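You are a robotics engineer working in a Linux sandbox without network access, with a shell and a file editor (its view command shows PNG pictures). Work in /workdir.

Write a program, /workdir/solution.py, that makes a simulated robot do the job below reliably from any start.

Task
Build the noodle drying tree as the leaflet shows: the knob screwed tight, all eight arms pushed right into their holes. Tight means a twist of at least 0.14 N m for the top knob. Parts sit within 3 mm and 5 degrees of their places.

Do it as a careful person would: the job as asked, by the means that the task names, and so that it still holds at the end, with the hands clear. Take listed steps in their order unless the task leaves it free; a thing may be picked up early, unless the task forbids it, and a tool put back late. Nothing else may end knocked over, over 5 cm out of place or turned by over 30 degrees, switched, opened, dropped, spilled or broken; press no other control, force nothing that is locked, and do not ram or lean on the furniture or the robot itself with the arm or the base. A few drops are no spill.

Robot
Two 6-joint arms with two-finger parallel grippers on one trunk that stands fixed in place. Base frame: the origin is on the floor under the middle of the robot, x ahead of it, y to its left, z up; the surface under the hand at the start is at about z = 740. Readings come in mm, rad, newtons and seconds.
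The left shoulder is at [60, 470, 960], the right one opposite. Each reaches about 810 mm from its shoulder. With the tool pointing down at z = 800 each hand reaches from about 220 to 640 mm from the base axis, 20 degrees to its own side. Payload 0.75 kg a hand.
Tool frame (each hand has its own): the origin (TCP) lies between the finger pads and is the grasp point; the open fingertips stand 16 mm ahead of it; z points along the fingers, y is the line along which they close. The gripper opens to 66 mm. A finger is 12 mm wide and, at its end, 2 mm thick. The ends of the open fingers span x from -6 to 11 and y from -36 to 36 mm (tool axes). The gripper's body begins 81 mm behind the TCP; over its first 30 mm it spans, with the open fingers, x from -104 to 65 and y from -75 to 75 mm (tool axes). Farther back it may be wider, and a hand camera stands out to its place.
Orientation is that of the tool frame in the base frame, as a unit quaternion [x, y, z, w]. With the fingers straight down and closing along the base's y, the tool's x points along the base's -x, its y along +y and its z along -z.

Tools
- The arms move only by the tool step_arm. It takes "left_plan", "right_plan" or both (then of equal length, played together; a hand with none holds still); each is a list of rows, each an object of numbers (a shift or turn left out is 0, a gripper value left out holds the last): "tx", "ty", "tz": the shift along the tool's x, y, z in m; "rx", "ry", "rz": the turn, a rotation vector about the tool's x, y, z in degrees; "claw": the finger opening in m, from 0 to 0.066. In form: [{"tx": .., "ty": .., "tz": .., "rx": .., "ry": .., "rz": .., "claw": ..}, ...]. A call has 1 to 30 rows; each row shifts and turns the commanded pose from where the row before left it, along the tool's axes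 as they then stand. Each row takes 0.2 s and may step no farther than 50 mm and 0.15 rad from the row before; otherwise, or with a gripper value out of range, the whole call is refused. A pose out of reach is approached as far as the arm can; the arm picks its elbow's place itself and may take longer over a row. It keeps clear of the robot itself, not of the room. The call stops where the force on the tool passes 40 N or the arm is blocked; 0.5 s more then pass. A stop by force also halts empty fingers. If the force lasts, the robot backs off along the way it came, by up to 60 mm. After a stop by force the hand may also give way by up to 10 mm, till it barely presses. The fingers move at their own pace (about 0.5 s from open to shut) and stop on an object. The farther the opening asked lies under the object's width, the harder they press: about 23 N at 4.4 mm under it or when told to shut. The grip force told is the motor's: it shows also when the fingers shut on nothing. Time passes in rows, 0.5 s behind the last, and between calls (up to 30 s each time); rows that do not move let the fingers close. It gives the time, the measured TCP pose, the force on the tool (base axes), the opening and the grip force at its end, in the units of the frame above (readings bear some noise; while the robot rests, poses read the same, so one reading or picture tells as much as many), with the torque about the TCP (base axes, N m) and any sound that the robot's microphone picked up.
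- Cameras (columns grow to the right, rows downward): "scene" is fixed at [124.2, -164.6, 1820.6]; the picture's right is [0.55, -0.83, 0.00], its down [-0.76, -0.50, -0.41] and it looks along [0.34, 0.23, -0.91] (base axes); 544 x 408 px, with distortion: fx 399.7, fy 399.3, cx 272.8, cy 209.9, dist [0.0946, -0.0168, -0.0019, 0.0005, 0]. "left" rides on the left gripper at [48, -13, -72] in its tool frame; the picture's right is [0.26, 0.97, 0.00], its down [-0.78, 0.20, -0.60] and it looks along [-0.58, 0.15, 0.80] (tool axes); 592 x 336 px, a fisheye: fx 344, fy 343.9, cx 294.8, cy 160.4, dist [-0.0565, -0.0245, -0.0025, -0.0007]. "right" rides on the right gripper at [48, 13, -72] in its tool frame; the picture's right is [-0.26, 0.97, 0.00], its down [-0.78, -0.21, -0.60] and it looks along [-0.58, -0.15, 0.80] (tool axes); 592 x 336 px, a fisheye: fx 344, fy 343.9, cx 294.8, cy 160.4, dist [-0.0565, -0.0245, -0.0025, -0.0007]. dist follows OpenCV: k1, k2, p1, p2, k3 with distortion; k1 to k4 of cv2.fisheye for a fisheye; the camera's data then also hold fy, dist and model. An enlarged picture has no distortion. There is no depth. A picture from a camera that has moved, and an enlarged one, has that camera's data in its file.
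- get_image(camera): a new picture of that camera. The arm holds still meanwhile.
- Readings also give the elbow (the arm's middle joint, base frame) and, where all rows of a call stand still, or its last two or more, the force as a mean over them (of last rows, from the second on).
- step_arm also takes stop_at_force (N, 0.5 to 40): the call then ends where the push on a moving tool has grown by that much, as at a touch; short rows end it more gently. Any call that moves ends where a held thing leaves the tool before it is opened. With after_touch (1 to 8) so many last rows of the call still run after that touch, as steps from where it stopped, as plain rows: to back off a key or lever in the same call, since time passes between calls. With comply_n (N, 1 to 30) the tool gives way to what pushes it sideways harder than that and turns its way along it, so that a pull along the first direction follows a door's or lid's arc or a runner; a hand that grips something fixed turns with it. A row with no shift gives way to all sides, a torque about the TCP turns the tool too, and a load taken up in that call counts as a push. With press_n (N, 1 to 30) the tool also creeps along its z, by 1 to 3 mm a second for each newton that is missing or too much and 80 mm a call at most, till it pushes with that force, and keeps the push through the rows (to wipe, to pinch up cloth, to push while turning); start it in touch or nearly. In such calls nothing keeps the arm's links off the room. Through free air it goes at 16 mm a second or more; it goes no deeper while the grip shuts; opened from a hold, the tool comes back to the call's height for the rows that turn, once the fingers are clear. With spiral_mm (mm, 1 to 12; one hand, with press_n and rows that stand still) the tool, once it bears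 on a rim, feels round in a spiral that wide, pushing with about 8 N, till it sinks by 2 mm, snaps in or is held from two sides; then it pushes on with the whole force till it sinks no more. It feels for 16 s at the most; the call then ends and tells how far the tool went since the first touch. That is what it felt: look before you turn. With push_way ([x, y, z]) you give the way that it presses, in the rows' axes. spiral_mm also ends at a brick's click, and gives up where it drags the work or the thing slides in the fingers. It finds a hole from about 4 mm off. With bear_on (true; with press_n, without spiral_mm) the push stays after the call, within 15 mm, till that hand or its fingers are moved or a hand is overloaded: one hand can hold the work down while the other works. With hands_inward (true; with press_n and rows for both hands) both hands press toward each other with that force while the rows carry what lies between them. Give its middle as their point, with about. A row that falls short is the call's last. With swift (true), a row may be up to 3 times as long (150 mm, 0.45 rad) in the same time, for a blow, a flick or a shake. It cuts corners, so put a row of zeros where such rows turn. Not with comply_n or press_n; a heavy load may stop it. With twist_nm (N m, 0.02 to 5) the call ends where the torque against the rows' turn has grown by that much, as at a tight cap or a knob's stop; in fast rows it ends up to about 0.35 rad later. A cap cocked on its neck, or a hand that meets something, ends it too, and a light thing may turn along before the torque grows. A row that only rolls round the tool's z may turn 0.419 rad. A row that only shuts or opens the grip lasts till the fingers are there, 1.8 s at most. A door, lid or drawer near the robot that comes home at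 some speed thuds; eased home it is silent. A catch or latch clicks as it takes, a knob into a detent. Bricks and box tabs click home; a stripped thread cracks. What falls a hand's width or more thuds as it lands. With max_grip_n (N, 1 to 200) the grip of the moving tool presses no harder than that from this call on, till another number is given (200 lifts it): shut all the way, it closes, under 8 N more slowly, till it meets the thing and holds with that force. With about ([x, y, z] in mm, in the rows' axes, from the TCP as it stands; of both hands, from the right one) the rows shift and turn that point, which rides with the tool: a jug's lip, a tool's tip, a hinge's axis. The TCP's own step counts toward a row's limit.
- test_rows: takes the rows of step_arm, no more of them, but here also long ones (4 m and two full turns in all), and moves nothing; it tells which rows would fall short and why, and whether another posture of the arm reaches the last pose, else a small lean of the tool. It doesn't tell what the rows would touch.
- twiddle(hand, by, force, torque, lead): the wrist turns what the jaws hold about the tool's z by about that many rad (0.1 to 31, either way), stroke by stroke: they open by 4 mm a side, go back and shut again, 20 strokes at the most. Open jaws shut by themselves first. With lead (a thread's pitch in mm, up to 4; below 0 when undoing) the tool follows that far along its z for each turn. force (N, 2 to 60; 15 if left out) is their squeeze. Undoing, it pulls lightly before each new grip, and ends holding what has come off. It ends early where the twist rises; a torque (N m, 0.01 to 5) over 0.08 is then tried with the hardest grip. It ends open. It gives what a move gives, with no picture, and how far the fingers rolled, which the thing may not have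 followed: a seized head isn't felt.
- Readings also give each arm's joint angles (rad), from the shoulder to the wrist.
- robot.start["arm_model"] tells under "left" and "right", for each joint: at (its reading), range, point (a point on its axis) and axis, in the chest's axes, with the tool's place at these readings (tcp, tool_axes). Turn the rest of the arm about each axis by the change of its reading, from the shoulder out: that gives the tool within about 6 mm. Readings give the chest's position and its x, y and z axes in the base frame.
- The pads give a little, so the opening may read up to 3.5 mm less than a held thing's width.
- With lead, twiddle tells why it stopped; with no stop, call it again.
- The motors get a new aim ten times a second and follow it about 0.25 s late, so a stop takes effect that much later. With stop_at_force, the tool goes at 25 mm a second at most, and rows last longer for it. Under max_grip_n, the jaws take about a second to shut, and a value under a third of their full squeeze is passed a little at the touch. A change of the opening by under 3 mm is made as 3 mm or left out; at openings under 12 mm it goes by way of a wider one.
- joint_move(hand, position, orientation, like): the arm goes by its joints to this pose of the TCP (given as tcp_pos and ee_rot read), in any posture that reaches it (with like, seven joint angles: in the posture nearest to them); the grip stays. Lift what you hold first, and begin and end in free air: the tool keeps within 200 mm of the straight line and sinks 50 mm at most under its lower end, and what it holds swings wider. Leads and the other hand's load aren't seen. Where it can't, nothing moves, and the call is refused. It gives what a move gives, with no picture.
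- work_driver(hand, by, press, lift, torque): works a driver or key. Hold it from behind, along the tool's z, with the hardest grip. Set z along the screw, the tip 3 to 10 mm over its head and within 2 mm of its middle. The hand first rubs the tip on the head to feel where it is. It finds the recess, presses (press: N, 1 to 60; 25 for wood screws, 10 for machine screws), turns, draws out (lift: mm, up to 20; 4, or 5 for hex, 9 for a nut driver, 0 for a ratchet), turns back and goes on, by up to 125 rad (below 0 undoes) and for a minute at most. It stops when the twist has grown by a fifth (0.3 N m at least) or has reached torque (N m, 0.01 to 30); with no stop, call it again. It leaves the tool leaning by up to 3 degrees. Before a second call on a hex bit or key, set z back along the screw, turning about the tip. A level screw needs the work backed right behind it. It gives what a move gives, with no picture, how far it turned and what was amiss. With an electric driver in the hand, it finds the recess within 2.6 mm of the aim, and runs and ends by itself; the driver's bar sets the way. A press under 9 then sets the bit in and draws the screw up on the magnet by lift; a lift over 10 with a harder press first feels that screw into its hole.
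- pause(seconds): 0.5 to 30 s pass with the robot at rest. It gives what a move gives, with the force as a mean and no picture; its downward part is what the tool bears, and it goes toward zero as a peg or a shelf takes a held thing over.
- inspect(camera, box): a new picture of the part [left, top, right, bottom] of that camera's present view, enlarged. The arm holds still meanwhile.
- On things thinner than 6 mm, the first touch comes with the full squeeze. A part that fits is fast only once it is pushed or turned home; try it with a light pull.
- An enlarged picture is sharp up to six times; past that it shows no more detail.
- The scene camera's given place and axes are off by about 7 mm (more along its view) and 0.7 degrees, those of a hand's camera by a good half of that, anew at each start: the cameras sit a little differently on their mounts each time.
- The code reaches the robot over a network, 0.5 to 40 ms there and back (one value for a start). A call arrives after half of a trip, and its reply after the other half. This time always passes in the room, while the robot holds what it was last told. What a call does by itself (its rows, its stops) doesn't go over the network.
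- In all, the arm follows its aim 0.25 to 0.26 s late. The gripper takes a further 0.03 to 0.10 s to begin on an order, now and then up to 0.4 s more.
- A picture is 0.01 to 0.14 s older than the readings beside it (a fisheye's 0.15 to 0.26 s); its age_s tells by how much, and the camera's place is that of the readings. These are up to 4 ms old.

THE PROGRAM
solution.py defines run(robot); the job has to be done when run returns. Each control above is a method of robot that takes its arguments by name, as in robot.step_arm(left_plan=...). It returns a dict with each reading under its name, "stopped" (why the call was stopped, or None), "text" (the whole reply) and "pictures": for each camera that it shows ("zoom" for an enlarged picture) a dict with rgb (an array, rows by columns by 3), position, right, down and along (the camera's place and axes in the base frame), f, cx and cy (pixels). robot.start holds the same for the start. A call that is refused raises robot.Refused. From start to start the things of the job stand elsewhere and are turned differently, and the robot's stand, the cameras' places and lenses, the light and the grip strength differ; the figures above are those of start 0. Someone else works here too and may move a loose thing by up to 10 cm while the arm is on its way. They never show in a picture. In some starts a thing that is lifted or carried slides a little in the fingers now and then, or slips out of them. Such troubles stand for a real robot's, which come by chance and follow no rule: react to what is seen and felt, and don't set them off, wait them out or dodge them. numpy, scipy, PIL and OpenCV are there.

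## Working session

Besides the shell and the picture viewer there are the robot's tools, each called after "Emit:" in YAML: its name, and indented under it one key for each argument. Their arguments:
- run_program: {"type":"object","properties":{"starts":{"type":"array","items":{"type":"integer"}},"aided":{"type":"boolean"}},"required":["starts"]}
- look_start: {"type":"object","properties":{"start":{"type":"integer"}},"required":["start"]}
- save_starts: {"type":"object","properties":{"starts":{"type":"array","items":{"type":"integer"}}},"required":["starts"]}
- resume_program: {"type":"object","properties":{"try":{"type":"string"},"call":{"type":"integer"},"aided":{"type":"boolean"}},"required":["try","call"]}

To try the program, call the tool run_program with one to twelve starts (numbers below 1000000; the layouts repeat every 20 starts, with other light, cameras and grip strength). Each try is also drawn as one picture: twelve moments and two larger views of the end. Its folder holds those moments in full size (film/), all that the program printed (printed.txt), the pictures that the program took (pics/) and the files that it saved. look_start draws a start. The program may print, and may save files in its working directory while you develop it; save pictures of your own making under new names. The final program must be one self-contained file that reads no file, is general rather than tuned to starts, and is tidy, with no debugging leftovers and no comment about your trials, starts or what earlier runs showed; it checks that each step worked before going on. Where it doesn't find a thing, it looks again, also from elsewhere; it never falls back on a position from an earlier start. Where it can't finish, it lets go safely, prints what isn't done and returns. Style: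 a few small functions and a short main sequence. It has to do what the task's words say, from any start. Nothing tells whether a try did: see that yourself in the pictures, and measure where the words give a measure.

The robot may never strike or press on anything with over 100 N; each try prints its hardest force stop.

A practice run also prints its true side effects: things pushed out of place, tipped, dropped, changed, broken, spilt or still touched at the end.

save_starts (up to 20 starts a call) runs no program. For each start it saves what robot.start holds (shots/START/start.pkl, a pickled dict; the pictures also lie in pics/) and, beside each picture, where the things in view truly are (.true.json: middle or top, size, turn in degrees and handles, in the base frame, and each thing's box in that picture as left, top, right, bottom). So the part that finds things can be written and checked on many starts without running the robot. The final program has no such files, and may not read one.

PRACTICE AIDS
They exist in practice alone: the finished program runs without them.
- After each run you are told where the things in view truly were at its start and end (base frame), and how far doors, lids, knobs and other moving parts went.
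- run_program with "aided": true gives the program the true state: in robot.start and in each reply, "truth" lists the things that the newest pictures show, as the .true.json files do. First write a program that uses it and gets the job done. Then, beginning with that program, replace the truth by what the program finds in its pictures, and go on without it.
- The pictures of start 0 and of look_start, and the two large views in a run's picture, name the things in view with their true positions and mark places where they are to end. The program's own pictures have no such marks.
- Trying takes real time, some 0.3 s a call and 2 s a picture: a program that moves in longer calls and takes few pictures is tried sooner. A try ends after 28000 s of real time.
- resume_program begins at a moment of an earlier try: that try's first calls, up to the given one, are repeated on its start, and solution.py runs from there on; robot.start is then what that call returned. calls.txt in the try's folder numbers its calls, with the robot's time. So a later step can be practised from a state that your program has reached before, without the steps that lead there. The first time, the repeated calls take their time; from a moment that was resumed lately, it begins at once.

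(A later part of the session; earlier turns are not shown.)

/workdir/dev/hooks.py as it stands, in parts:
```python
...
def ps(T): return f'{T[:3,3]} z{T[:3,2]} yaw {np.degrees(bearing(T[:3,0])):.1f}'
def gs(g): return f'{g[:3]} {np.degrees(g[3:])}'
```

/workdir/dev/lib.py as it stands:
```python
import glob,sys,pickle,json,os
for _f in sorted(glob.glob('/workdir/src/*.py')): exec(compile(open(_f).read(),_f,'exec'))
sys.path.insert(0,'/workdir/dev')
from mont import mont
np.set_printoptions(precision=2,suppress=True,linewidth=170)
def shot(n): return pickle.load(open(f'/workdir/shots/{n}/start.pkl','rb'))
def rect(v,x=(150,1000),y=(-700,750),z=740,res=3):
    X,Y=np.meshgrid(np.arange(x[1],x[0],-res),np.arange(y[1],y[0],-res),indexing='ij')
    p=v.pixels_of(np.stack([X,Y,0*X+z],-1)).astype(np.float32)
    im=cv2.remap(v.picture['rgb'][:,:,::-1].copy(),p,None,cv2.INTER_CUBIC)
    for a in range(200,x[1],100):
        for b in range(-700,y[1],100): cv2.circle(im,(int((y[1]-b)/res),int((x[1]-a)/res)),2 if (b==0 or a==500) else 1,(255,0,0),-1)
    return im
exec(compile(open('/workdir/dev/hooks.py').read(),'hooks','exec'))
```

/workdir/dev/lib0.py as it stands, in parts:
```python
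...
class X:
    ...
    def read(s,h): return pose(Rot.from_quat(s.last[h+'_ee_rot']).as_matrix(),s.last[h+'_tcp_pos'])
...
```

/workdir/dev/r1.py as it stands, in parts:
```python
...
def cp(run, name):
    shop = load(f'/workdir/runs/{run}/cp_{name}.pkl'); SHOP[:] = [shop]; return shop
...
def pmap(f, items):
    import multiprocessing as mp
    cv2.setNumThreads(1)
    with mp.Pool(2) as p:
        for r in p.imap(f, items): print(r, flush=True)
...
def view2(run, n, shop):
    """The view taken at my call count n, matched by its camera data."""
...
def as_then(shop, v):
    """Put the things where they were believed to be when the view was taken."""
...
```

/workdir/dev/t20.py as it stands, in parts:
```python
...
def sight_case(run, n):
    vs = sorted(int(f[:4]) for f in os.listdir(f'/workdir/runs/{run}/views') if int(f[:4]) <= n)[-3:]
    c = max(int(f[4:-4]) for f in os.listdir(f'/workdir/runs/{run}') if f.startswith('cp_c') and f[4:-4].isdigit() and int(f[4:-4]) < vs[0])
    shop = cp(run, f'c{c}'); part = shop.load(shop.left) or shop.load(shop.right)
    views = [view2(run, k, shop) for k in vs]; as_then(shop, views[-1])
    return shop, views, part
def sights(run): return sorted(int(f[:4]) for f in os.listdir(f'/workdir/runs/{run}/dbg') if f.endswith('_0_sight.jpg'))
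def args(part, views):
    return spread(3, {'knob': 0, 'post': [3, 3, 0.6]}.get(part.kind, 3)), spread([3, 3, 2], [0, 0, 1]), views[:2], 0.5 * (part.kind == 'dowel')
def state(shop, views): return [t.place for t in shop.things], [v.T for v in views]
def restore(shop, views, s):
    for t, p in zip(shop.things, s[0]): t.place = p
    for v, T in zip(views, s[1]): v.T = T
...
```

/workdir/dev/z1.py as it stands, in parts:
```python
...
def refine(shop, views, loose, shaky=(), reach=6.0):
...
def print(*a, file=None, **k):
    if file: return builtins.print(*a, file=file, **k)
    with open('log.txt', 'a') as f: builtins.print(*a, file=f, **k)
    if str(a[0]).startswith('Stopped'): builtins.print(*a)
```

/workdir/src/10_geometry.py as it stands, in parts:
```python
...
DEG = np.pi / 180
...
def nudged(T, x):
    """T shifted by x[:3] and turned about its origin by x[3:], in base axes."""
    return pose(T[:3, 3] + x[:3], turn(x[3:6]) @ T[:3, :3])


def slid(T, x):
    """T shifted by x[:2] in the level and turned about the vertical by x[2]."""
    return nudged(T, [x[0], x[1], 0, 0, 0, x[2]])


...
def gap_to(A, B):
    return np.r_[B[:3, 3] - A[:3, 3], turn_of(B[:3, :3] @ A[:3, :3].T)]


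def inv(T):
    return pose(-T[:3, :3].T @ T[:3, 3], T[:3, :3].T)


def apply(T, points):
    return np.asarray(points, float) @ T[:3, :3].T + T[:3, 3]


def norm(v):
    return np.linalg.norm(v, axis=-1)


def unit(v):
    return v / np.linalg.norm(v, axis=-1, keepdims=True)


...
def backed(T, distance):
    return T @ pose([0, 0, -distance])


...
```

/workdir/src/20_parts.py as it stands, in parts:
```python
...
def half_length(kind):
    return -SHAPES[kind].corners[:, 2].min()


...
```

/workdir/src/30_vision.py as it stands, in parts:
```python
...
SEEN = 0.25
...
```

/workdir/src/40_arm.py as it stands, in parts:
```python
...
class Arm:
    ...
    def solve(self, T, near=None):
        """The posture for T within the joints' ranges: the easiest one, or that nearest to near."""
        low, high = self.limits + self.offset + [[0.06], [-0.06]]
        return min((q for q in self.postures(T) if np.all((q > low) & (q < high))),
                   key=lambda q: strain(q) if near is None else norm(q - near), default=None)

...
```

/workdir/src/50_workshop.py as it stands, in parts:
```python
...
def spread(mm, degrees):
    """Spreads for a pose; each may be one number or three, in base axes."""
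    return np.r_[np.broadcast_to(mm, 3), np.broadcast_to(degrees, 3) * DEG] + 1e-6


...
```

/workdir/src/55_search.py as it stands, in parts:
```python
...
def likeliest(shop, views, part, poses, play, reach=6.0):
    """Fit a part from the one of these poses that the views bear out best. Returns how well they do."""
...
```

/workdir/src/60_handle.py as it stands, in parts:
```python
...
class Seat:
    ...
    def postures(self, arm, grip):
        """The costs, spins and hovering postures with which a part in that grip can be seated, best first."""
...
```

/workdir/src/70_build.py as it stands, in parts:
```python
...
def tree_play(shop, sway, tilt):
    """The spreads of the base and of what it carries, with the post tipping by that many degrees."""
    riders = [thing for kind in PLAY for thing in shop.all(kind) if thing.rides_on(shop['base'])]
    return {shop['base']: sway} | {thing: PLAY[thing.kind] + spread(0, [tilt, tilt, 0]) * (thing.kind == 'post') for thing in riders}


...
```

```bash
cd /workdir; cat > dev/t21.py <<'EOF'
exec(open('/workdir/dev/t20.py').read().split("if __name__")[0])
def variant(shop, views, part, plans, margin=0.1):
    play, sway, shaky, tilt = args(part, views); s = state(shop, views); options = []
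    for k, scales in enumerate(plans):
        for scale in scales: found = shop.refine(views, tree_play(shop, sway * scale, tilt * scale) | {part: play * scale}, shaky, 6 * scale)
        ok = found[part] > SEEN and max(f for t, f in found.items() if t is not part) > SEEN
        options.append((sum(found.values()) if ok else -1, state(shop, views), inv(shop['base'].T) @ part.T)); restore(shop, views, s)
    return options
PLANS = [(1,), (3,), (2, 1), (2.5, 1), (3, 1)]
def err(A, B, part):
    h = half_length(part.kind); return max(norm(apply(A, [0, 0, -h]) - apply(B, [0, 0, -h])), 0)
def one(job):
    run, n = job; rng = np.random.default_rng(n)
    try: shop, views, part = sight_case(run, n)
    except Exception as e: return f'{run} {n} skip {e!r}'
    s0 = state(shop, views); o = variant(shop, views, part, PLANS); best = max(o, key=lambda x: x[0] - 0.3 * (x is o[1])); ref = best[2]
    out = f'{run} {n} {part.kind:12} ' + ' '.join(f'{x[0]:.2f}/{err(ref, x[2], part):.1f}' for x in o)
    for trial in range(2):
        restore(shop, views, best[1]); 
        for v, T in zip(views, s0[1]): v.T = T
        a = rng.uniform(0, 7)
        if trial == 0: shop['base'].T = slid(shop['base'].T, [11 * np.cos(a), 11 * np.sin(a), rng.uniform(-4, 4) * DEG])
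        else: part.T = nudged(part.T, np.r_[rng.normal(0, 2, 3), unit(np.cross(part.axis, rng.normal(0, 1, 3))) * 8 * DEG * (part.kind != 'knob')])
        o = variant(shop, views, part, PLANS); out += ' || ' + ' '.join(f'{x[0]:.2f}/{err(ref, x[2], part):.1f}' for x in o)
    return out
if __name__ == '__main__':
    jobs = [(r, n) for r in ('098_start61', '098_start66', '098_start69', '098_start77') for n in sights(r)[:11]]
    pmap(one, jobs)
EOF
time python3 dev/t21.py
```

```text
098_start61 144 post         1.40/0.7 1.66/0.2 1.43/9.9 1.47/9.9 1.49/0.0 || 1.07/1.9 1.66/0.3 1.46/9.9 1.47/9.9 1.49/0.1 || -1.00/19.4 1.67/0.9 1.09/12.7 1.48/9.9 1.51/0.6
098_start61 282 long sleeve  1.45/0.1 1.46/0.1 1.46/0.0 1.46/0.0 1.46/0.0 || 1.02/14.5 1.45/0.1 1.46/0.1 1.46/0.1 1.46/0.1 || 1.45/0.1 1.45/0.1 1.46/0.0 1.46/0.0 1.46/0.0
098_start61 353 dark hub     1.04/0.5 1.28/0.3 1.01/0.1 1.03/0.0 1.04/0.0 || 0.76/12.9 1.28/0.4 1.03/0.1 1.04/0.1 1.05/0.0 || 0.83/2.7 1.27/0.3 1.02/0.0 1.03/0.0 1.04/0.0
098_start61 473 short sleeve 1.07/0.4 1.32/0.0 1.08/0.3 1.08/0.2 1.10/0.0 || -1.00/12.2 1.32/0.0 1.10/0.3 1.09/0.1 1.11/0.0 || 1.07/0.2 1.03/0.8 1.10/0.2 0.91/0.7 1.00/0.3
098_start61 536 red hub      1.34/0.3 1.70/0.0 1.39/0.4 1.39/0.3 1.38/0.3 || 1.10/6.6 1.70/0.1 1.39/0.3 1.38/0.3 1.38/0.3 || 1.32/0.3 1.75/0.0 1.39/0.3 1.38/0.3 1.38/0.3
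098_start61 598 washer       1.38/0.1 1.76/0.0 1.39/0.1 1.39/0.1 1.39/0.1 || -1.00/5.5 1.75/0.1 1.38/0.1 1.39/0.1 1.39/0.1 || 1.38/0.1 1.75/0.0 1.39/0.1 1.39/0.1 1.39/0.1
098_start61 662 knob         2.21/0.1 2.59/0.0 2.27/0.1 2.28/0.2 2.28/0.2 || -1.00/9.6 2.60/0.0 2.28/0.1 2.28/0.2 2.28/0.2 || 2.22/0.1 2.58/0.0 2.28/0.1 2.28/0.2 2.28/0.2
098_start61 832 dowel        5.01/0.1 5.10/0.1 5.07/0.0 5.06/0.0 5.07/0.0 || 3.21/6.3 5.15/0.1 5.08/0.0 5.07/0.0 5.07/0.0 || 4.92/1.3 5.16/0.1 4.91/1.0 5.08/0.0 5.08/0.0
098_start61 910 dowel        4.57/0.0 4.45/14.9 4.24/12.6 4.50/12.6 4.25/14.2 || 2.47/1.1 4.43/14.0 4.69/0.2 4.52/12.5 4.50/12.9 || 4.25/8.2 4.47/13.5 4.23/12.7 4.13/18.2 4.25/13.4
098_start61 1011 dowel        4.96/0.1 5.18/0.1 5.04/0.0 5.04/0.0 5.04/0.0 || 1.99/7.6 5.23/0.1 5.04/0.0 5.04/0.0 5.04/0.0 || 4.68/7.6 5.21/0.1 4.94/2.1 5.01/0.2 5.04/0.0
098_start61 1080 dowel        5.18/0.3 4.83/0.9 5.22/0.0 4.86/0.8 4.83/0.8 || 5.09/0.2 4.84/0.9 5.21/0.0 5.22/0.0 4.87/0.9 || 4.83/0.5 4.85/0.9 4.89/0.7 4.91/0.6 4.83/0.8
098_start66 140 post         1.43/0.1 1.55/0.1 1.45/0.0 1.44/0.0 1.44/0.0 || 1.28/4.7 1.54/0.1 1.43/0.0 1.44/0.0 1.43/0.0 || -1.00/19.9 1.05/17.9 0.94/16.4 1.02/17.7 1.01/17.7
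098_start66 228 long sleeve  1.05/13.9 1.48/0.0 1.52/0.0 1.52/0.0 1.52/0.0 || 1.19/6.7 1.47/0.0 1.52/0.0 1.52/0.0 1.52/0.0 || 1.48/0.1 1.50/0.0 1.52/0.0 1.52/0.0 1.52/0.0
098_start69 138 post         1.28/0.0 1.41/0.2 1.32/0.1 1.33/0.0 1.33/0.0 || 1.07/1.0 1.39/0.3 1.31/0.1 1.32/0.0 1.26/0.1 || -1.00/18.1 1.42/0.2 1.32/0.1 1.32/0.0 1.33/0.0
098_start69 235 long sleeve  1.40/0.0 1.40/0.0 1.40/0.0 1.40/0.0 1.40/0.0 || 1.10/14.8 1.39/0.1 1.40/0.1 1.40/0.1 1.40/0.1 || 1.01/9.5 1.40/0.0 1.32/8.4 1.40/0.0 1.40/0.0
098_start69 306 dark hub     0.90/0.1 1.26/0.0 0.92/0.1 0.92/0.1 0.92/0.1 || 0.81/15.0 1.07/16.8 0.86/18.1 0.90/16.6 0.90/16.8 || 0.89/0.2 1.25/0.0 0.92/0.1 0.92/0.1 0.92/0.1
098_start69 364 short sleeve 0.97/0.2 1.24/0.1 0.99/0.2 0.99/0.2 0.99/0.0 || 0.77/15.5 1.28/0.1 0.89/16.7 0.99/0.1 0.99/0.1 || 0.98/0.2 1.24/0.1 0.99/0.0 0.99/0.0 0.99/0.0
098_start69 429 red hub      1.46/0.1 1.71/0.3 1.47/0.0 1.47/0.1 1.45/0.2 || 0.97/13.4 1.70/0.4 1.46/0.1 1.46/0.2 1.45/0.2 || 1.47/0.1 1.71/0.3 1.47/0.0 1.46/0.1 1.46/0.2
098_start69 488 washer       1.26/0.1 1.61/0.1 1.31/0.0 1.31/0.0 1.32/0.0 || 0.89/0.4 1.59/0.1 1.31/0.1 1.31/0.1 1.31/0.1 || 1.27/0.2 1.60/0.1 1.31/0.0 1.31/0.0 1.32/0.0
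098_start69 547 knob         2.39/0.2 2.63/0.3 2.52/0.0 2.50/0.0 2.52/0.0 || -1.00/9.5 2.75/0.2 2.52/0.1 2.52/0.1 2.53/0.1 || 2.45/0.2 2.75/0.2 2.52/0.1 2.52/0.1 2.52/0.1
098_start69 682 dowel        5.23/0.2 5.23/0.2 5.27/0.0 5.26/0.0 5.26/0.0 || 2.94/1.6 5.25/0.1 5.27/0.0 5.27/0.0 5.27/0.0 || 5.24/0.0 5.24/0.1 5.27/0.0 5.28/0.0 5.27/0.0
098_start69 753 dowel        4.87/0.1 5.09/0.1 5.01/0.0 5.02/0.0 5.01/0.0 || 2.65/0.6 5.07/0.1 5.01/0.0 5.01/0.0 5.01/0.0 || 4.95/0.1 4.91/16.4 5.01/0.0 5.01/0.0 4.86/16.9
098_start69 844 dowel        4.62/0.6 4.83/0.1 4.66/0.6 4.66/0.6 4.71/0.0 || 2.76/0.2 4.84/0.1 4.70/0.1 4.70/0.1 4.72/0.0 || 4.69/0.5 4.84/0.0 4.69/0.1 4.70/0.1 4.72/0.0
098_start69 927 dowel        4.97/0.2 4.98/0.2 5.09/0.0 5.10/0.0 5.09/0.0 || 3.72/0.9 5.00/0.2 5.13/0.0 5.13/0.0 5.13/0.0 || 5.08/0.2 5.08/0.2 5.13/0.0 5.13/0.0 5.13/0.0
098_start77 140 post         1.36/0.2 1.49/0.7 1.39/0.1 1.39/0.1 1.39/0.0 || 1.25/0.9 1.48/0.6 1.37/0.1 1.38/0.1 1.38/0.1 || -1.00/18.9 1.48/0.6 -1.00/19.0 1.38/0.0 1.38/0.0
098_start77 261 long sleeve  1.29/0.0 1.32/0.2 1.33/0.0 1.33/0.0 1.32/0.0 || 0.99/10.9 1.32/0.2 1.33/0.1 1.33/0.0 1.32/0.0 || 1.32/0.1 1.32/0.2 1.33/0.0 1.33/0.0 1.32/0.0
098_start77 335 dark hub     0.98/0.1 1.21/0.3 1.03/0.0 1.02/0.1 1.02/0.1 || 0.73/11.6 1.21/0.3 0.80/12.9 1.03/0.0 1.02/0.1 || 1.00/0.1 1.22/0.3 1.03/0.0 1.02/0.1 1.02/0.1
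098_start77 453 short sleeve 1.13/0.1 1.21/0.2 1.15/0.1 1.15/0.1 1.15/0.0 || 1.11/0.3 1.25/0.2 1.15/0.0 1.15/0.1 1.15/0.0 || 1.08/0.2 1.24/0.2 1.15/0.0 1.15/0.0 1.15/0.0
098_start77 517 red hub      1.38/0.2 1.76/0.0 1.39/0.2 1.39/0.1 1.39/0.1 || -1.00/14.0 1.77/0.0 1.39/0.1 1.39/0.1 1.39/0.1 || -1.00/1.6 1.77/0.0 1.39/0.2 1.39/0.2 1.39/0.1
098_start77 574 washer       1.09/0.3 1.52/0.0 1.14/0.3 1.14/0.3 1.14/0.3 || 1.06/4.9 1.51/0.0 1.13/0.2 1.13/0.3 1.14/0.3 || 1.06/0.5 -1.00/1.7 1.14/0.2 1.14/0.3 -1.00/1.7
098_start77 632 knob         2.35/0.1 2.70/0.1 2.43/0.0 2.40/0.0 2.41/0.0 || 1.28/7.6 2.73/0.2 2.39/0.0 2.39/0.1 2.40/0.1 || 2.43/0.1 2.73/0.2 2.41/0.0 2.39/0.1 2.40/0.1
098_start77 814 dowel        4.70/0.3 4.85/0.3 4.85/0.0 4.84/0.0 4.85/0.0 || 2.46/0.9 5.05/0.2 5.02/0.0 5.02/0.1 5.01/0.1 || 4.27/10.6 4.92/20.6 5.03/0.1 5.03/0.1 4.90/20.8
098_start77 881 dowel        5.06/0.1 5.18/0.1 5.29/0.0 5.29/0.0 5.30/0.0 || 2.72/2.1 5.36/0.1 5.34/0.0 5.34/0.0 5.34/0.0 || 4.93/9.8 5.36/0.2 5.34/0.0 5.34/0.0 5.34/0.0
098_start77 999 dowel        4.89/0.1 5.05/0.2 4.90/0.0 4.90/0.0 4.90/0.0 || -1.00/8.7 5.04/0.2 4.90/0.0 4.90/0.0 4.89/0.0 || 4.89/0.2 5.06/0.2 4.90/0.0 4.90/0.0 4.89/0.0
098_start77 1072 dowel        5.02/0.1 5.02/0.1 5.09/0.0 5.09/0.0 5.09/0.0 || 2.79/2.0 5.08/0.1 5.19/0.1 5.19/0.1 5.19/0.1 || 5.12/0.4 5.11/0.1 5.19/0.1 5.18/0.0 5.19/0.1
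real	3m37.789s
user	6m51.257s
sys	0m3.352s
```

```bash
cd /workdir; cat > dev/t22.py <<'EOF'
exec(open('/workdir/dev/t20.py').read().split("if __name__")[0])
def case(run, n):
    c = max(int(f[4:-4]) for f in os.listdir(f'/workdir/runs/{run}') if f.startswith('cp_c') and f[4:-4].isdigit() and int(f[4:-4]) < n)
    shop = cp(run, f'c{c}'); v = view2(run, n, shop); as_then(shop, v); return shop, v
PLAYB = spread([4, 4, 0.8], [0.7, 0.7, 5])
def multi(shop, v, base, shifts, reach=10):
    T = base.T
    return likeliest(shop, [v], base, [slid(T, s) for s in shifts], PLAYB, reach)
G5 = [(0, 0, 0), (10, 0, 0), (-10, 0, 0), (0, 10, 0), (0, -10, 0)]
G9 = [(x, y, 0) for x in (-10, 0, 10) for y in (-10, 0, 10)]
G4 = [(x, y, 0) for x in (-8, 8) for y in (-8, 8)]
def one(job):
    run, n = job; rng = np.random.default_rng(n)
    try: shop, v = case(run, n)
    except Exception as e: return f'{run} {n} skip {e!r}'
    base = shop['base']; T0 = base.T; t0 = time.time(); s = multi(shop, v, base, G9); ref = base.T; out = f'{run} {n} ref {s:.2f} {gs(gap_to(T0, ref))} {time.time() - t0:.1f}s'
    for trial in range(4):
        a = rng.uniform(0, 7); T = slid(ref, [14 * np.cos(a), 14 * np.sin(a), rng.uniform(-7, 7) * DEG]); out += ' ||'
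        for shifts, reach in (G5[:1], 10), (G5[:1], 20), (G5, 10), (G9, 10):
            base.T = T; s = multi(shop, v, base, shifts, reach); out += f' {s:.2f}/{norm(base.at - ref[:3, 3]):.0f}'
    return out
if __name__ == '__main__':
    jobs = [(r, int(f[:4])) for r in sorted(os.listdir('/workdir/runs')) if r.startswith('098') for f in sorted(os.listdir(f'/workdir/runs/{r}/dbg')) if f.endswith('_0_locate_base.jpg') and int(f[:4]) < 260]
    pmap(one, jobs)
EOF
time python3 dev/t22.py
```

```text
098_start61 169 ref 0.67 [ 1.08  0.09 -0.97] [ 0.52 -0.24  0.03] 0.7s || 0.47/5 0.69/0 0.71/0 0.71/0 || 0.47/5 0.69/0 0.71/0 0.71/0 || 0.40/11 0.69/0 0.71/0 0.71/0 || 0.71/0 0.71/0 0.72/0 0.72/0
098_start61 213 ref 0.70 [ 0.01  0.13 -0.43] [ 0.51 -0.28 -0.02] 0.7s || 0.70/0 0.70/0 0.72/0 0.72/0 || 0.70/0 0.70/0 0.72/0 0.72/0 || 0.36/1 0.71/0 0.72/0 0.72/0 || 0.72/0 0.72/0 0.72/0 0.72/0
098_start61 237 ref 0.72 [2.12 0.02 0.02] [ 0.46 -0.14  0.51] 0.5s || 0.39/17 0.70/0 0.72/0 0.72/0 || 0.48/8 0.70/0 0.72/0 0.72/0 || 0.16/5 0.71/0 0.72/0 0.72/0 || 0.14/9 0.70/0 0.72/0 0.72/0
098_start63 167 ref 0.74 [0.67 1.04 0.35] [ 0.37 -0.33 -0.01] 0.6s || 0.72/0 0.72/0 0.75/0 0.75/0 || 0.71/0 0.71/0 0.74/0 0.75/0 || 0.47/7 0.73/0 0.73/0 0.75/0 || 0.76/0 0.76/0 0.76/0 0.76/0
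098_start63 193 ref 0.78 [2.52 2.22 0.14] [ 0.4  -0.3  -2.21] 0.6s || 0.74/0 0.74/0 0.77/0 0.80/0 || 0.75/0 0.75/0 0.77/0 0.77/0 || 0.74/0 0.74/0 0.77/0 0.78/0 || 0.74/0 0.75/0 0.77/0 0.80/0
098_start64 166 ref 0.69 [-0.21  0.53  0.25] [ 0.11 -0.46 -0.02] 0.6s || 0.41/8 0.72/0 0.72/0 0.72/0 || 0.44/8 0.72/0 0.71/0 0.71/0 || 0.31/18 0.69/0 0.70/0 0.70/0 || 0.16/4 0.69/0 0.70/0 0.70/0
098_start64 195 ref 0.75 [ 3.19 -1.34  0.14] [-0.12 -0.18  5.93] 0.5s || 0.42/15 0.42/15 0.75/0 0.75/0 || 0.54/10 0.73/0 0.73/0 0.75/0 || 0.71/0 0.71/0 0.72/0 0.74/0 || 0.72/0 0.72/0 0.73/0 0.74/0
098_start66 163 ref 0.57 [ 0.73 -0.08 -0.02] [-0.22  0.04 -0.  ] 0.6s || 0.55/0 0.55/0 0.55/0 0.57/0 || 0.53/0 0.53/0 0.56/0 0.57/0 || 0.50/7 0.50/7 0.58/0 0.58/0 || 0.50/7 0.50/7 0.54/0 0.56/0
098_start66 186 ref 0.68 [ 3.33 -5.84  0.12] [-0.11 -0.31  4.36] 0.5s || 0.36/7 0.65/0 0.67/0 0.70/0 || 0.67/0 0.67/0 0.69/0 0.69/0 || 0.65/0 0.66/0 0.67/0 0.69/0 || 0.54/9 0.54/9 0.70/0 0.70/0
098_start66 252 ref 0.68 [  4.82 -11.92   1.15] [-0.15 -0.46 -0.09] 0.6s || 0.41/8 0.71/0 0.72/0 0.72/0 || 0.51/10 0.70/0 0.71/0 0.71/0 || 0.15/6 0.53/9 0.72/0 0.72/0 || 0.51/10 0.71/0 0.71/0 0.72/0
098_start69 163 ref 0.62 [ 1.21 -0.16  0.24] [-0.12 -0.1  -0.02] 0.6s || 0.60/0 0.60/0 0.61/0 0.62/0 || 0.16/7 0.58/0 0.60/0 0.62/0 || 0.56/7 0.56/7 0.63/0 0.63/0 || 0.56/7 0.56/7 0.59/0 0.61/0
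098_start69 187 ref 0.69 [ 1.32 -1.49 -0.17] [ 0.03 -0.23  5.42] 0.5s || 0.57/9 0.57/9 0.69/0 0.69/0 || 0.34/14 0.64/0 0.67/0 0.69/0 || 0.38/9 0.66/0 0.69/0 0.69/0 || 0.55/10 0.67/0 0.68/0 0.68/0
098_start71 164 ref 0.74 [-0.1   0.65  0.14] [ 0.2  -0.01  0.05] 0.6s || 0.15/6 0.48/8 0.74/0 0.74/0 || 0.74/0 0.50/8 0.75/0 0.75/0 || 0.73/0 0.48/8 0.74/0 0.75/0 || 0.27/2 0.71/0 0.73/0 0.75/0
098_start71 191 ref 0.81 [ 3.48 -4.14  0.3 ] [ 0.14 -0.1   4.68] 0.6s || 0.40/8 0.52/9 0.81/0 0.82/0 || 0.13/8 0.53/9 0.81/0 0.83/0 || 0.80/0 0.78/0 0.81/0 0.82/0 || 0.54/9 0.54/9 0.80/0 0.82/0
098_start72 166 ref 0.77 [ 1.05 -0.03  0.08] [ 0.09 -0.08  0.  ] 0.5s || 0.54/7 0.74/0 0.77/0 0.77/0 || 0.54/7 0.74/0 0.77/0 0.77/0 || 0.74/0 0.74/0 0.77/0 0.77/0 || 0.12/8 0.58/6 0.78/0 0.78/0
098_start72 192 ref 0.77 [ 1.9  -3.83  0.24] [ 0.09 -0.36  2.87] 0.5s || 0.55/10 0.73/0 0.75/0 0.75/0 || 0.15/7 0.74/0 0.76/0 0.76/0 || 0.32/16 0.74/0 0.76/0 0.76/0 || 0.63/9 0.63/9 0.77/0 0.77/0
098_start75 168 ref 0.79 [ 0.29  0.73 -0.27] [0.16 0.06 0.09] 0.5s || 0.77/0 0.77/0 0.80/0 0.80/0 || 0.47/10 0.77/0 0.78/0 0.78/0 || 0.45/21 0.76/0 0.79/0 0.79/0 || 0.56/15 0.75/0 0.77/0 0.79/0
098_start75 195 ref 0.80 [ 4.41  0.62 -0.09] [ 0.23  0.1  -4.71] 0.6s || 0.15/9 0.76/0 0.78/0 0.79/0 || 0.49/10 0.78/0 0.78/0 0.79/0 || 0.46/17 0.77/0 0.79/0 0.79/0 || 0.58/13 0.77/0 0.78/0 0.80/0
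098_start76 170 ref 0.85 [ 1.25  0.15 -0.  ] [ 0.12 -0.12 -0.09] 0.5s || 0.51/10 0.83/0 0.83/0 0.85/0 || 0.51/10 0.82/0 0.85/0 0.85/0 || 0.82/0 0.82/0 0.84/0 0.85/0 || 0.14/6 0.81/0 0.84/0 0.84/0
098_start76 194 ref 0.83 [ 5.25 -1.49 -0.03] [ 0.07 -0.07 -0.19] 0.5s || 0.45/10 0.80/0 0.83/0 0.83/0 || 0.46/3 0.82/0 0.85/0 0.85/0 || 0.15/5 0.80/0 0.83/0 0.84/0 || 0.45/9 0.84/0 0.83/0 0.83/0
098_start77 165 ref 0.88 [-0.18  0.5   0.14] [ 0.19 -0.12 -0.03] 0.6s || 0.84/0 0.84/0 0.87/0 0.87/0 || 0.85/0 0.85/0 0.85/0 0.87/0 || 0.84/0 0.84/0 0.86/0 0.86/0 || 0.83/0 0.83/0 0.85/0 0.87/0
098_start77 191 ref 0.84 [8.03 0.03 0.03] [ 0.07 -0.13  4.35] 0.6s || 0.80/0 0.80/0 0.83/0 0.83/0 || 0.55/2 0.80/0 0.82/0 0.84/0 || 0.79/0 0.79/0 0.82/0 0.83/0 || 0.57/7 0.58/8 0.84/0 0.84/0
098_start78 165 ref 0.83 [ 0.75 -0.37  0.04] [-0.06 -0.04  0.1 ] 0.6s || 0.80/0 0.80/0 0.83/0 0.83/0 || 0.81/0 0.81/0 0.81/0 0.83/0 || 0.50/10 0.80/0 0.82/0 0.82/0 || 0.79/0 0.79/0 0.82/0 0.83/0
098_start78 195 ref 0.86 [ 4.14 -0.69 -0.02] [-0.04  0.06 -2.17] 0.6s || 0.15/4 0.82/0 0.85/0 0.85/0 || 0.49/10 0.84/0 0.84/0 0.86/0 || 0.45/12 0.82/0 0.85/0 0.85/0 || 0.56/13 0.82/0 0.85/0 0.87/0
098_start79 166 ref 0.73 [-0.34  0.06  0.15] [ 0.06 -0.19 -0.22] 0.5s || 0.71/0 0.71/0 0.73/0 0.74/0 || 0.72/0 0.72/0 0.73/0 0.74/0 || 0.71/0 0.71/0 0.73/0 0.73/0 || 0.70/0 0.70/0 0.73/0 0.74/0
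098_start79 190 ref 0.78 [3.51 1.87 0.29] [ 0.1  -0.08 -3.17] 0.6s || 0.65/0 0.76/0 0.77/0 0.77/0 || 0.50/10 0.75/0 0.76/0 0.77/0 || 0.47/11 0.78/0 0.76/0 0.77/0 || 0.48/11 0.77/0 0.77/0 0.77/0
real	1m0.809s
user	1m50.731s
sys	0m8.005s
```

```bash
cd /workdir; awk '$1>225 && $1<250' runs/098_start66/moves.txt | cut -c1-170; echo; python3 - <<'EOF'
import glob,re
import numpy as np
rows=[]
for f in glob.glob('/workdir/runs/09[68]_*/moves.txt'):
    prev=''
    for l in open(f):
        if '>enter>glide' in l:
            m=re.search(r'len (\S+) miss \[(.*?)\]',l); v=np.array(m.group(2).split(),float)
            rows.append((np.linalg.norm(v),f.split('/')[-2],l[:110]))
rows.sort(reverse=True)
print(len(rows))
for r in rows[:25]: print(round(r[0],1),r[1],r[2].strip())
EOF
```

```text
229 l enter>close_in>settle len 5.0 miss [ 1.2 -0.3 -0.8] 0.5 dq [ 0.03  0.15 -0.42 -0.42 -0.1  -0.05] F [ 20.4 -10.6   1.1] gap 28.9
230 l enter>close_in>settle len 1.6 miss [0.1 0.3 0.1] 0.1 dq [-0.01  0.01 -0.08 -0.07  0.09  0.03] F [ 2.8 -1.8 -1.7] gap 28.9
231 l seat_part>enter>glide len 16.6 miss [-1.5  1.4 10.5] 1.4 dq [ 0.01 -1.08 -0.46 -0.08  0.41 -0.01] F [15.2 -7.2  6.8] gap 28.5
232 l enter>close_in>settle len 12.9 miss [-1.2 -0.9 10.7] 2.0 dq [-0.08 -0.95  0.03  1.2  -0.03 -0.65] F [-11.7   6.8   8.6] gap 28.5
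233 l enter>close_in>settle len 10.9 miss [0.8 0.7 7.4] 1.9 dq [-0.41 -0.65  0.31  1.29 -0.08 -0.77] F [15.1 -4.9 12.5] gap 28.1
234 l enter>close_in>settle len 7.6 miss [0.3 1.1 7.9] 1.6 dq [-0.3  -0.95  0.3   0.63 -0.19 -0.67] F [-12.7   7.3   6.1] gap 28.1
235 l enter>close_in>settle len 8.0 miss [0.  0.8 7.5] 1.3 dq [-0.2  -0.62 -0.18  0.63  0.21 -0.42] F [ 3.2  0.9 13.9] gap 28.1
236 l enter>close_in>settle len 7.6 miss [ 1.4  1.2 -0.7] 0.1 dq [-0.18  0.3  -0.35 -0.02  0.32 -0.01] F [-5.7  6.9  7.5] gap 27.7
237 l enter>close_in>settle len 1.6 miss [0.8 0.3 1. ] 0.4 dq [-0.14 -0.05 -0.01  0.22 -0.05  0.25] F [1.6 3.2 2.6] gap 27.3
238 l enter>close_in>settle len 7.6 miss [2.2 1.2 2. ] 0.7 dq [-0.19 -0.15 -0.47 -0.35 -0.03  0.36] F [12.  -1.  10.4] gap 26.9
239 l seat_part>enter>glide len 7.9 miss [1.1 0.4 2.2] 1.0 dq [-0.3  -0.4   0.57  0.61 -0.47 -0.33] F [ 9.7  3.  13.9] gap 26.9
242 r seat_part>park>travel len 680.9 miss [ 1.2 -0.8 -1.7] 0.4 dq [ 0.11  0.52 -0.07 -0.21 -0.17  0.37] F [ 4.4 -3.8 -0.2] gap 65.9
243 l seat_part>lower>glide len 30.1 miss [-3.1 -0.5 -1.5] 1.2 dq [ 0.33 -0.08  0.38 -0.31  0.07  0.88] F [ 5.3 -3.3  0.1] gap 0.0
245 l set_gap 44 -> 44.1 moved [ 0.  -0.   0.1] F [-0.2 -1.1 -0.7]
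246 l recover>let_go>glide len 45.0 miss [-0.3 -0.5 -3.4] 0.6 dq [ 0.01  0.18  0.52  0.12 -0.3   0.02] F [-18.5   6.4  -2.8] gap 44.1
249 l locate_base>watch>travel len 156.1 miss [ 1.4 -0.7  0.1] 0.2 dq [ 0.01  0.21 -0.3  -0.15 -0.    0.12] F [ 5.2 -3.4  0.6] gap 44.1

521
10.7 098_start66 231 l seat_part>enter>glide len 16.6 miss [-1.5  1.4 10.5] 1.4 dq [ 0.01 -1.08 -0.46 -0.08  0.41 -0.01] F [15.
7.8 098_start75 148 l seat_part>enter>glide len 7.5 miss [ 2.3 -2.2  7.1] 0.7 dq [-0.1  -0.53 -0.39  0.05  0.12 -0.47] F [-5.7
7.6 096_start48 146 l seat_part>enter>glide len 8.6 miss [ 1.1 -1.1  7.4] 0.5 dq [ 0.05 -0.53 -0.16 -0.04 -0.18  0.43] F [-17.
7.5 098_start77 146 l seat_part>enter>glide len 7.3 miss [ 1.4 -1.1  7.3] 1.1 dq [ 0.05 -0.39 -0.14 -0.64 -0.62 -0.03] F [-6.1
7.5 098_start71 145 l seat_part>enter>glide len 6.8 miss [ 1.6 -2.4  6.9] 0.9 dq [ 0.06 -0.35 -0.36  0.34 -0.24  0.5 ] F [-10.
7.5 096_start51 146 l seat_part>enter>glide len 8.6 miss [ 1.4 -1.4  7.2] 0.8 dq [ 0.03 -0.56 -0.02  0.56 -0.14 -0.12] F [-10.
6.8 098_start63 148 l seat_part>enter>glide len 7.0 miss [ 1.2 -1.2  6.6] 0.8 dq [ 0.04 -0.5  -0.18  0.01 -0.46 -0.6 ] F [-5.9
6.2 096_start45 519 l seat_part>enter>glide len 3.9 miss [ 0.4 -0.5 -6.2] 0.2 dq [-0.03  0.36  0.48  0.09 -0.66 -0.15] F [  9.
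5.6 098_start78 1031 r insert>enter>glide len 12.1 miss [-0.1 -0.6 -5.6] 0.3 dq [ 0.03  0.31  0.33 -0.05  0.03  0.65] F [26.1
4.9 098_start61 1488 r insert>enter>glide len 10.7 miss [ 1.8 -1.9 -4.1] 0.7 dq [ 0.18 -0.05  0.58 -0.25 -0.15  0.1 ] F [ -1.5
4.7 096_start48 386 l seat_part>enter>glide len 7.8 miss [ 0.7  0.9 -4.6] 0.6 dq [ 0.05  0.09  0.53 -0.42 -0.56  0.27] F [-7.9
4.5 096_start47 240 l seat_part>enter>glide len 15.4 miss [-0.9 -1.4 -4.2] 0.3 dq [ 0.06  0.32  0.07  0.24 -0.2   0.31] F [-3.
4.3 096_start50 244 l seat_part>enter>glide len 8.8 miss [ 0.7 -0.  -4.2] 0.3 dq [-0.06  0.1   0.62 -0.08 -0.58 -0.31] F [-2.4
4.2 096_start45 517 l seat_part>enter>glide len 2.0 miss [ 0.   0.1 -4.2] 0.6 dq [ 0.04  0.46 -0.21 -0.15  0.32 -0.  ] F [-5.3
4.2 096_start42 440 l seat_part>enter>glide len 16.2 miss [ 1.  -1.2  3.9] 0.2 dq [-0.06  0.21 -1.05  0.07  0.66 -0.18] F [ 10
4.2 096_start46 697 l insert>enter>glide len 11.7 miss [ 0.8 -0.2  4.1] 0.5 dq [ 0.01 -0.45 -0.03 -0.04 -0.08 -0.01] F [16.4 -
4.1 098_start69 241 l seat_part>enter>glide len 7.6 miss [-0.1 -0.2 -4.1] 0.3 dq [ 0.07  0.2   0.32 -0.22 -0.28 -0.15] F [ 3.8
4.0 096_start46 313 l seat_part>enter>glide len 18.0 miss [-0.1 -0.7 -3.9] 0.4 dq [-0.03  0.36  0.05  0.24 -0.23 -0.07] F [ 1.
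4.0 096_start45 579 l seat_part>enter>glide len 1.8 miss [-1.1 -0.1 -3.8] 0.3 dq [ 0.16  0.05  0.58 -0.29 -0.43  0.21] F [  4.
3.9 098_start75 448 l seat_part>enter>glide len 5.1 miss [-0.1 -0.7  3.8] 0.6 dq [ 0.04 -0.42 -0.   -0.05 -0.18  0.01] F [-0.4
3.8 096_start49 746 r insert>enter>glide len 12.6 miss [ 1.7 -0.8 -3.3] 0.2 dq [ 0.13  0.45 -0.35  0.19  0.    0.08] F [19.5 1
3.7 096_start42 444 l seat_part>enter>glide len 7.2 miss [ 0.1 -0.5 -3.7] 0.1 dq [ 0.03  0.26  0.23 -0.01 -0.4   0.05] F [ 3.1
3.7 096_start48 448 l seat_part>enter>glide len 16.0 miss [-0.4  1.2 -3.5] 0.2 dq [-0.06 -0.57  1.69  0.15 -0.92 -0.12] F [ 16
3.7 096_start48 237 l seat_part>enter>glide len 16.2 miss [ 1.1  0.6 -3.5] 0.5 dq [-0.03  0.05  0.39 -0.3  -0.31  0.05] F [ 17
3.7 096_start45 985 r insert>enter>glide len 12.4 miss [-1.1  3.   1.9] 0.2 dq [-0.24  0.09 -0.57 -0.8   0.13  0.88] F [1.4 8.
```

```bash
cd /workdir; ls runs/098_start64/ | grep cp_c13; grep -B6 -A8 "out of reach" runs/098_start77/log.txt | cut -c1-200; cat > /tmp/x.py <<'EOF'
exec(open('/workdir/dev/r1.py').read())
import re
cs = sorted(int(f[4:-4]) for f in os.listdir('/workdir/runs/098_start64') if re.match(r'cp_c\d+', f))
c = [c for c in cs if c > 1391][0]; shop = cp('098_start64', f'c{c}'); a = shop.left
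print(c, a.q, a.limits, ps(a.T), a.gap)
q = a.q
for d in range(0, 50, 5):
    print(d, [p.round(2) for p in a.postures(backed(a.T, d))], a.solve(backed(a.T, d), q) is not None)
EOF
python3 /tmp/x.py
```

```text
cp_c1302.pkl
cp_c1326.pkl
cp_c1397.pkl
[929 t1622 c97] locate dowel [ 550.54 -146.67  763.41] z[1.   0.06 0.  ] yaw -86.6  | TRUE dowel [544.0, -142.0, 762.0] y4.0 t0 [758.0, 767.0]
[929 t1622 c97] take dowel right lean 55 h 20 open 25 at [ 550.54 -146.67  763.41]
       fit take dowel 0.92 d [-0.17 -0.23 -0.09] [-0.    0.01  0.01]
     gap 7.7 miss [-0.59  0.   -0.58] [-0.38 -0.5  -0.23]
[947 t1652 c99] take dowel left lean 60 h 27 open 25 at [ 536.7    -0.25 1029.97]
       fit take dowel 0.83 d [ 1.47 -1.96 -0.13] [-0.06 -0.   -0.5 ]
Trying again: out of reach for the left arm.
     at counted>mount>seat_part>hand_over>take>close_on>glide
[962 t1685 c104] take dowel left lean 60 h 27 open 25 at [ 536.31   -1.14 1027.11]
       fit take dowel 0.75 d [-0.06 -0.06 -0.18] [-0.09 -0.    0.27]
     gap 7.7 miss [ 2.    0.   -3.72] [0.33 0.21 0.03]
       fit sight base 0.79 d [-0.32 -0.03  0.24] [-0.    0.   -0.38] | dowel 0.85 d [ 1.18 -0.85  0.29] [-1.58 -0.14  0.56]
[1006 t1761 c106]   height 16.7 off [0.9 1.4] tilt [ 0.74 -1.01] TRUE h 16.5 dz 0.0 hub [418.0, 89.0, 884.0] y95.0 dowel y96.0 t1 
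[1009 t1765 c106]   height 10.4 off [-1.95 -0.14] tilt [ 0.37 -0.06] TRUE h 10.3 dz 1.0 hub [417.0, 91.0, 884.0] y94.0 dowel y94.0 t1 
[1012 t1768 c106]   height 4.1 off [-0.29 -0.16] tilt [ 0.75 -0.46] TRUE h 4.2 dz 0.0 hub [418.0, 90.0, 884.0] y95.0 dowel y94.0 t1 
1397 [ 0.51  0.76  1.02  0.65  1.99 -1.17] [[-3.05 -1.82  0.03 -3.05 -1.83 -3.05]
 [ 3.05  1.22  3.11  3.05  2.2   3.05]] [383.47 162.58 951.79] z[-0.75 -0.21 -0.63] yaw 88.7 35.6
0 [array([ 0.51,  0.76,  1.02,  0.65,  1.99, -1.17]), array([ 0.51,  0.76,  1.02, -2.49, -1.99,  1.98])] True
5 [array([ 0.51,  0.77,  0.99,  0.66,  2.01, -1.16]), array([ 0.51,  0.77,  0.99, -2.49, -2.01,  1.98])] True
10 [array([ 0.5 ,  0.78,  0.97,  0.66,  2.02, -1.15]), array([ 0.5 ,  0.78,  0.97, -2.48, -2.02,  1.99])] True
15 [array([ 0.5 ,  0.79,  0.94,  0.66,  2.04, -1.14]), array([ 0.5 ,  0.79,  0.94, -2.48, -2.04,  2.  ])] True
20 [array([ 0.49,  0.8 ,  0.9 ,  0.66,  2.06, -1.13]), array([ 0.49,  0.8 ,  0.9 , -2.48, -2.06,  2.01])] True
25 [array([ 0.49,  0.81,  0.87,  0.67,  2.08, -1.12]), array([ 0.49,  0.81,  0.87, -2.47, -2.08,  2.02])] True
30 [array([ 0.48,  0.83,  0.83,  0.67,  2.1 , -1.11]), array([ 0.48,  0.83,  0.83, -2.47, -2.1 ,  2.03])] True
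35 [array([ 0.48,  0.84,  0.8 ,  0.68,  2.12, -1.09]), array([ 0.48,  0.84,  0.8 , -2.46, -2.12,  2.05])] True
40 [array([ 0.47,  0.86,  0.76,  0.69,  2.14, -1.08]), array([ 0.47,  0.86,  0.76, -2.45, -2.14,  2.06])] False
45 [array([ 0.47,  0.87,  0.71,  0.7 ,  2.17, -1.07]), array([ 0.47,  0.87,  0.71, -2.45, -2.17,  2.08])] False
```

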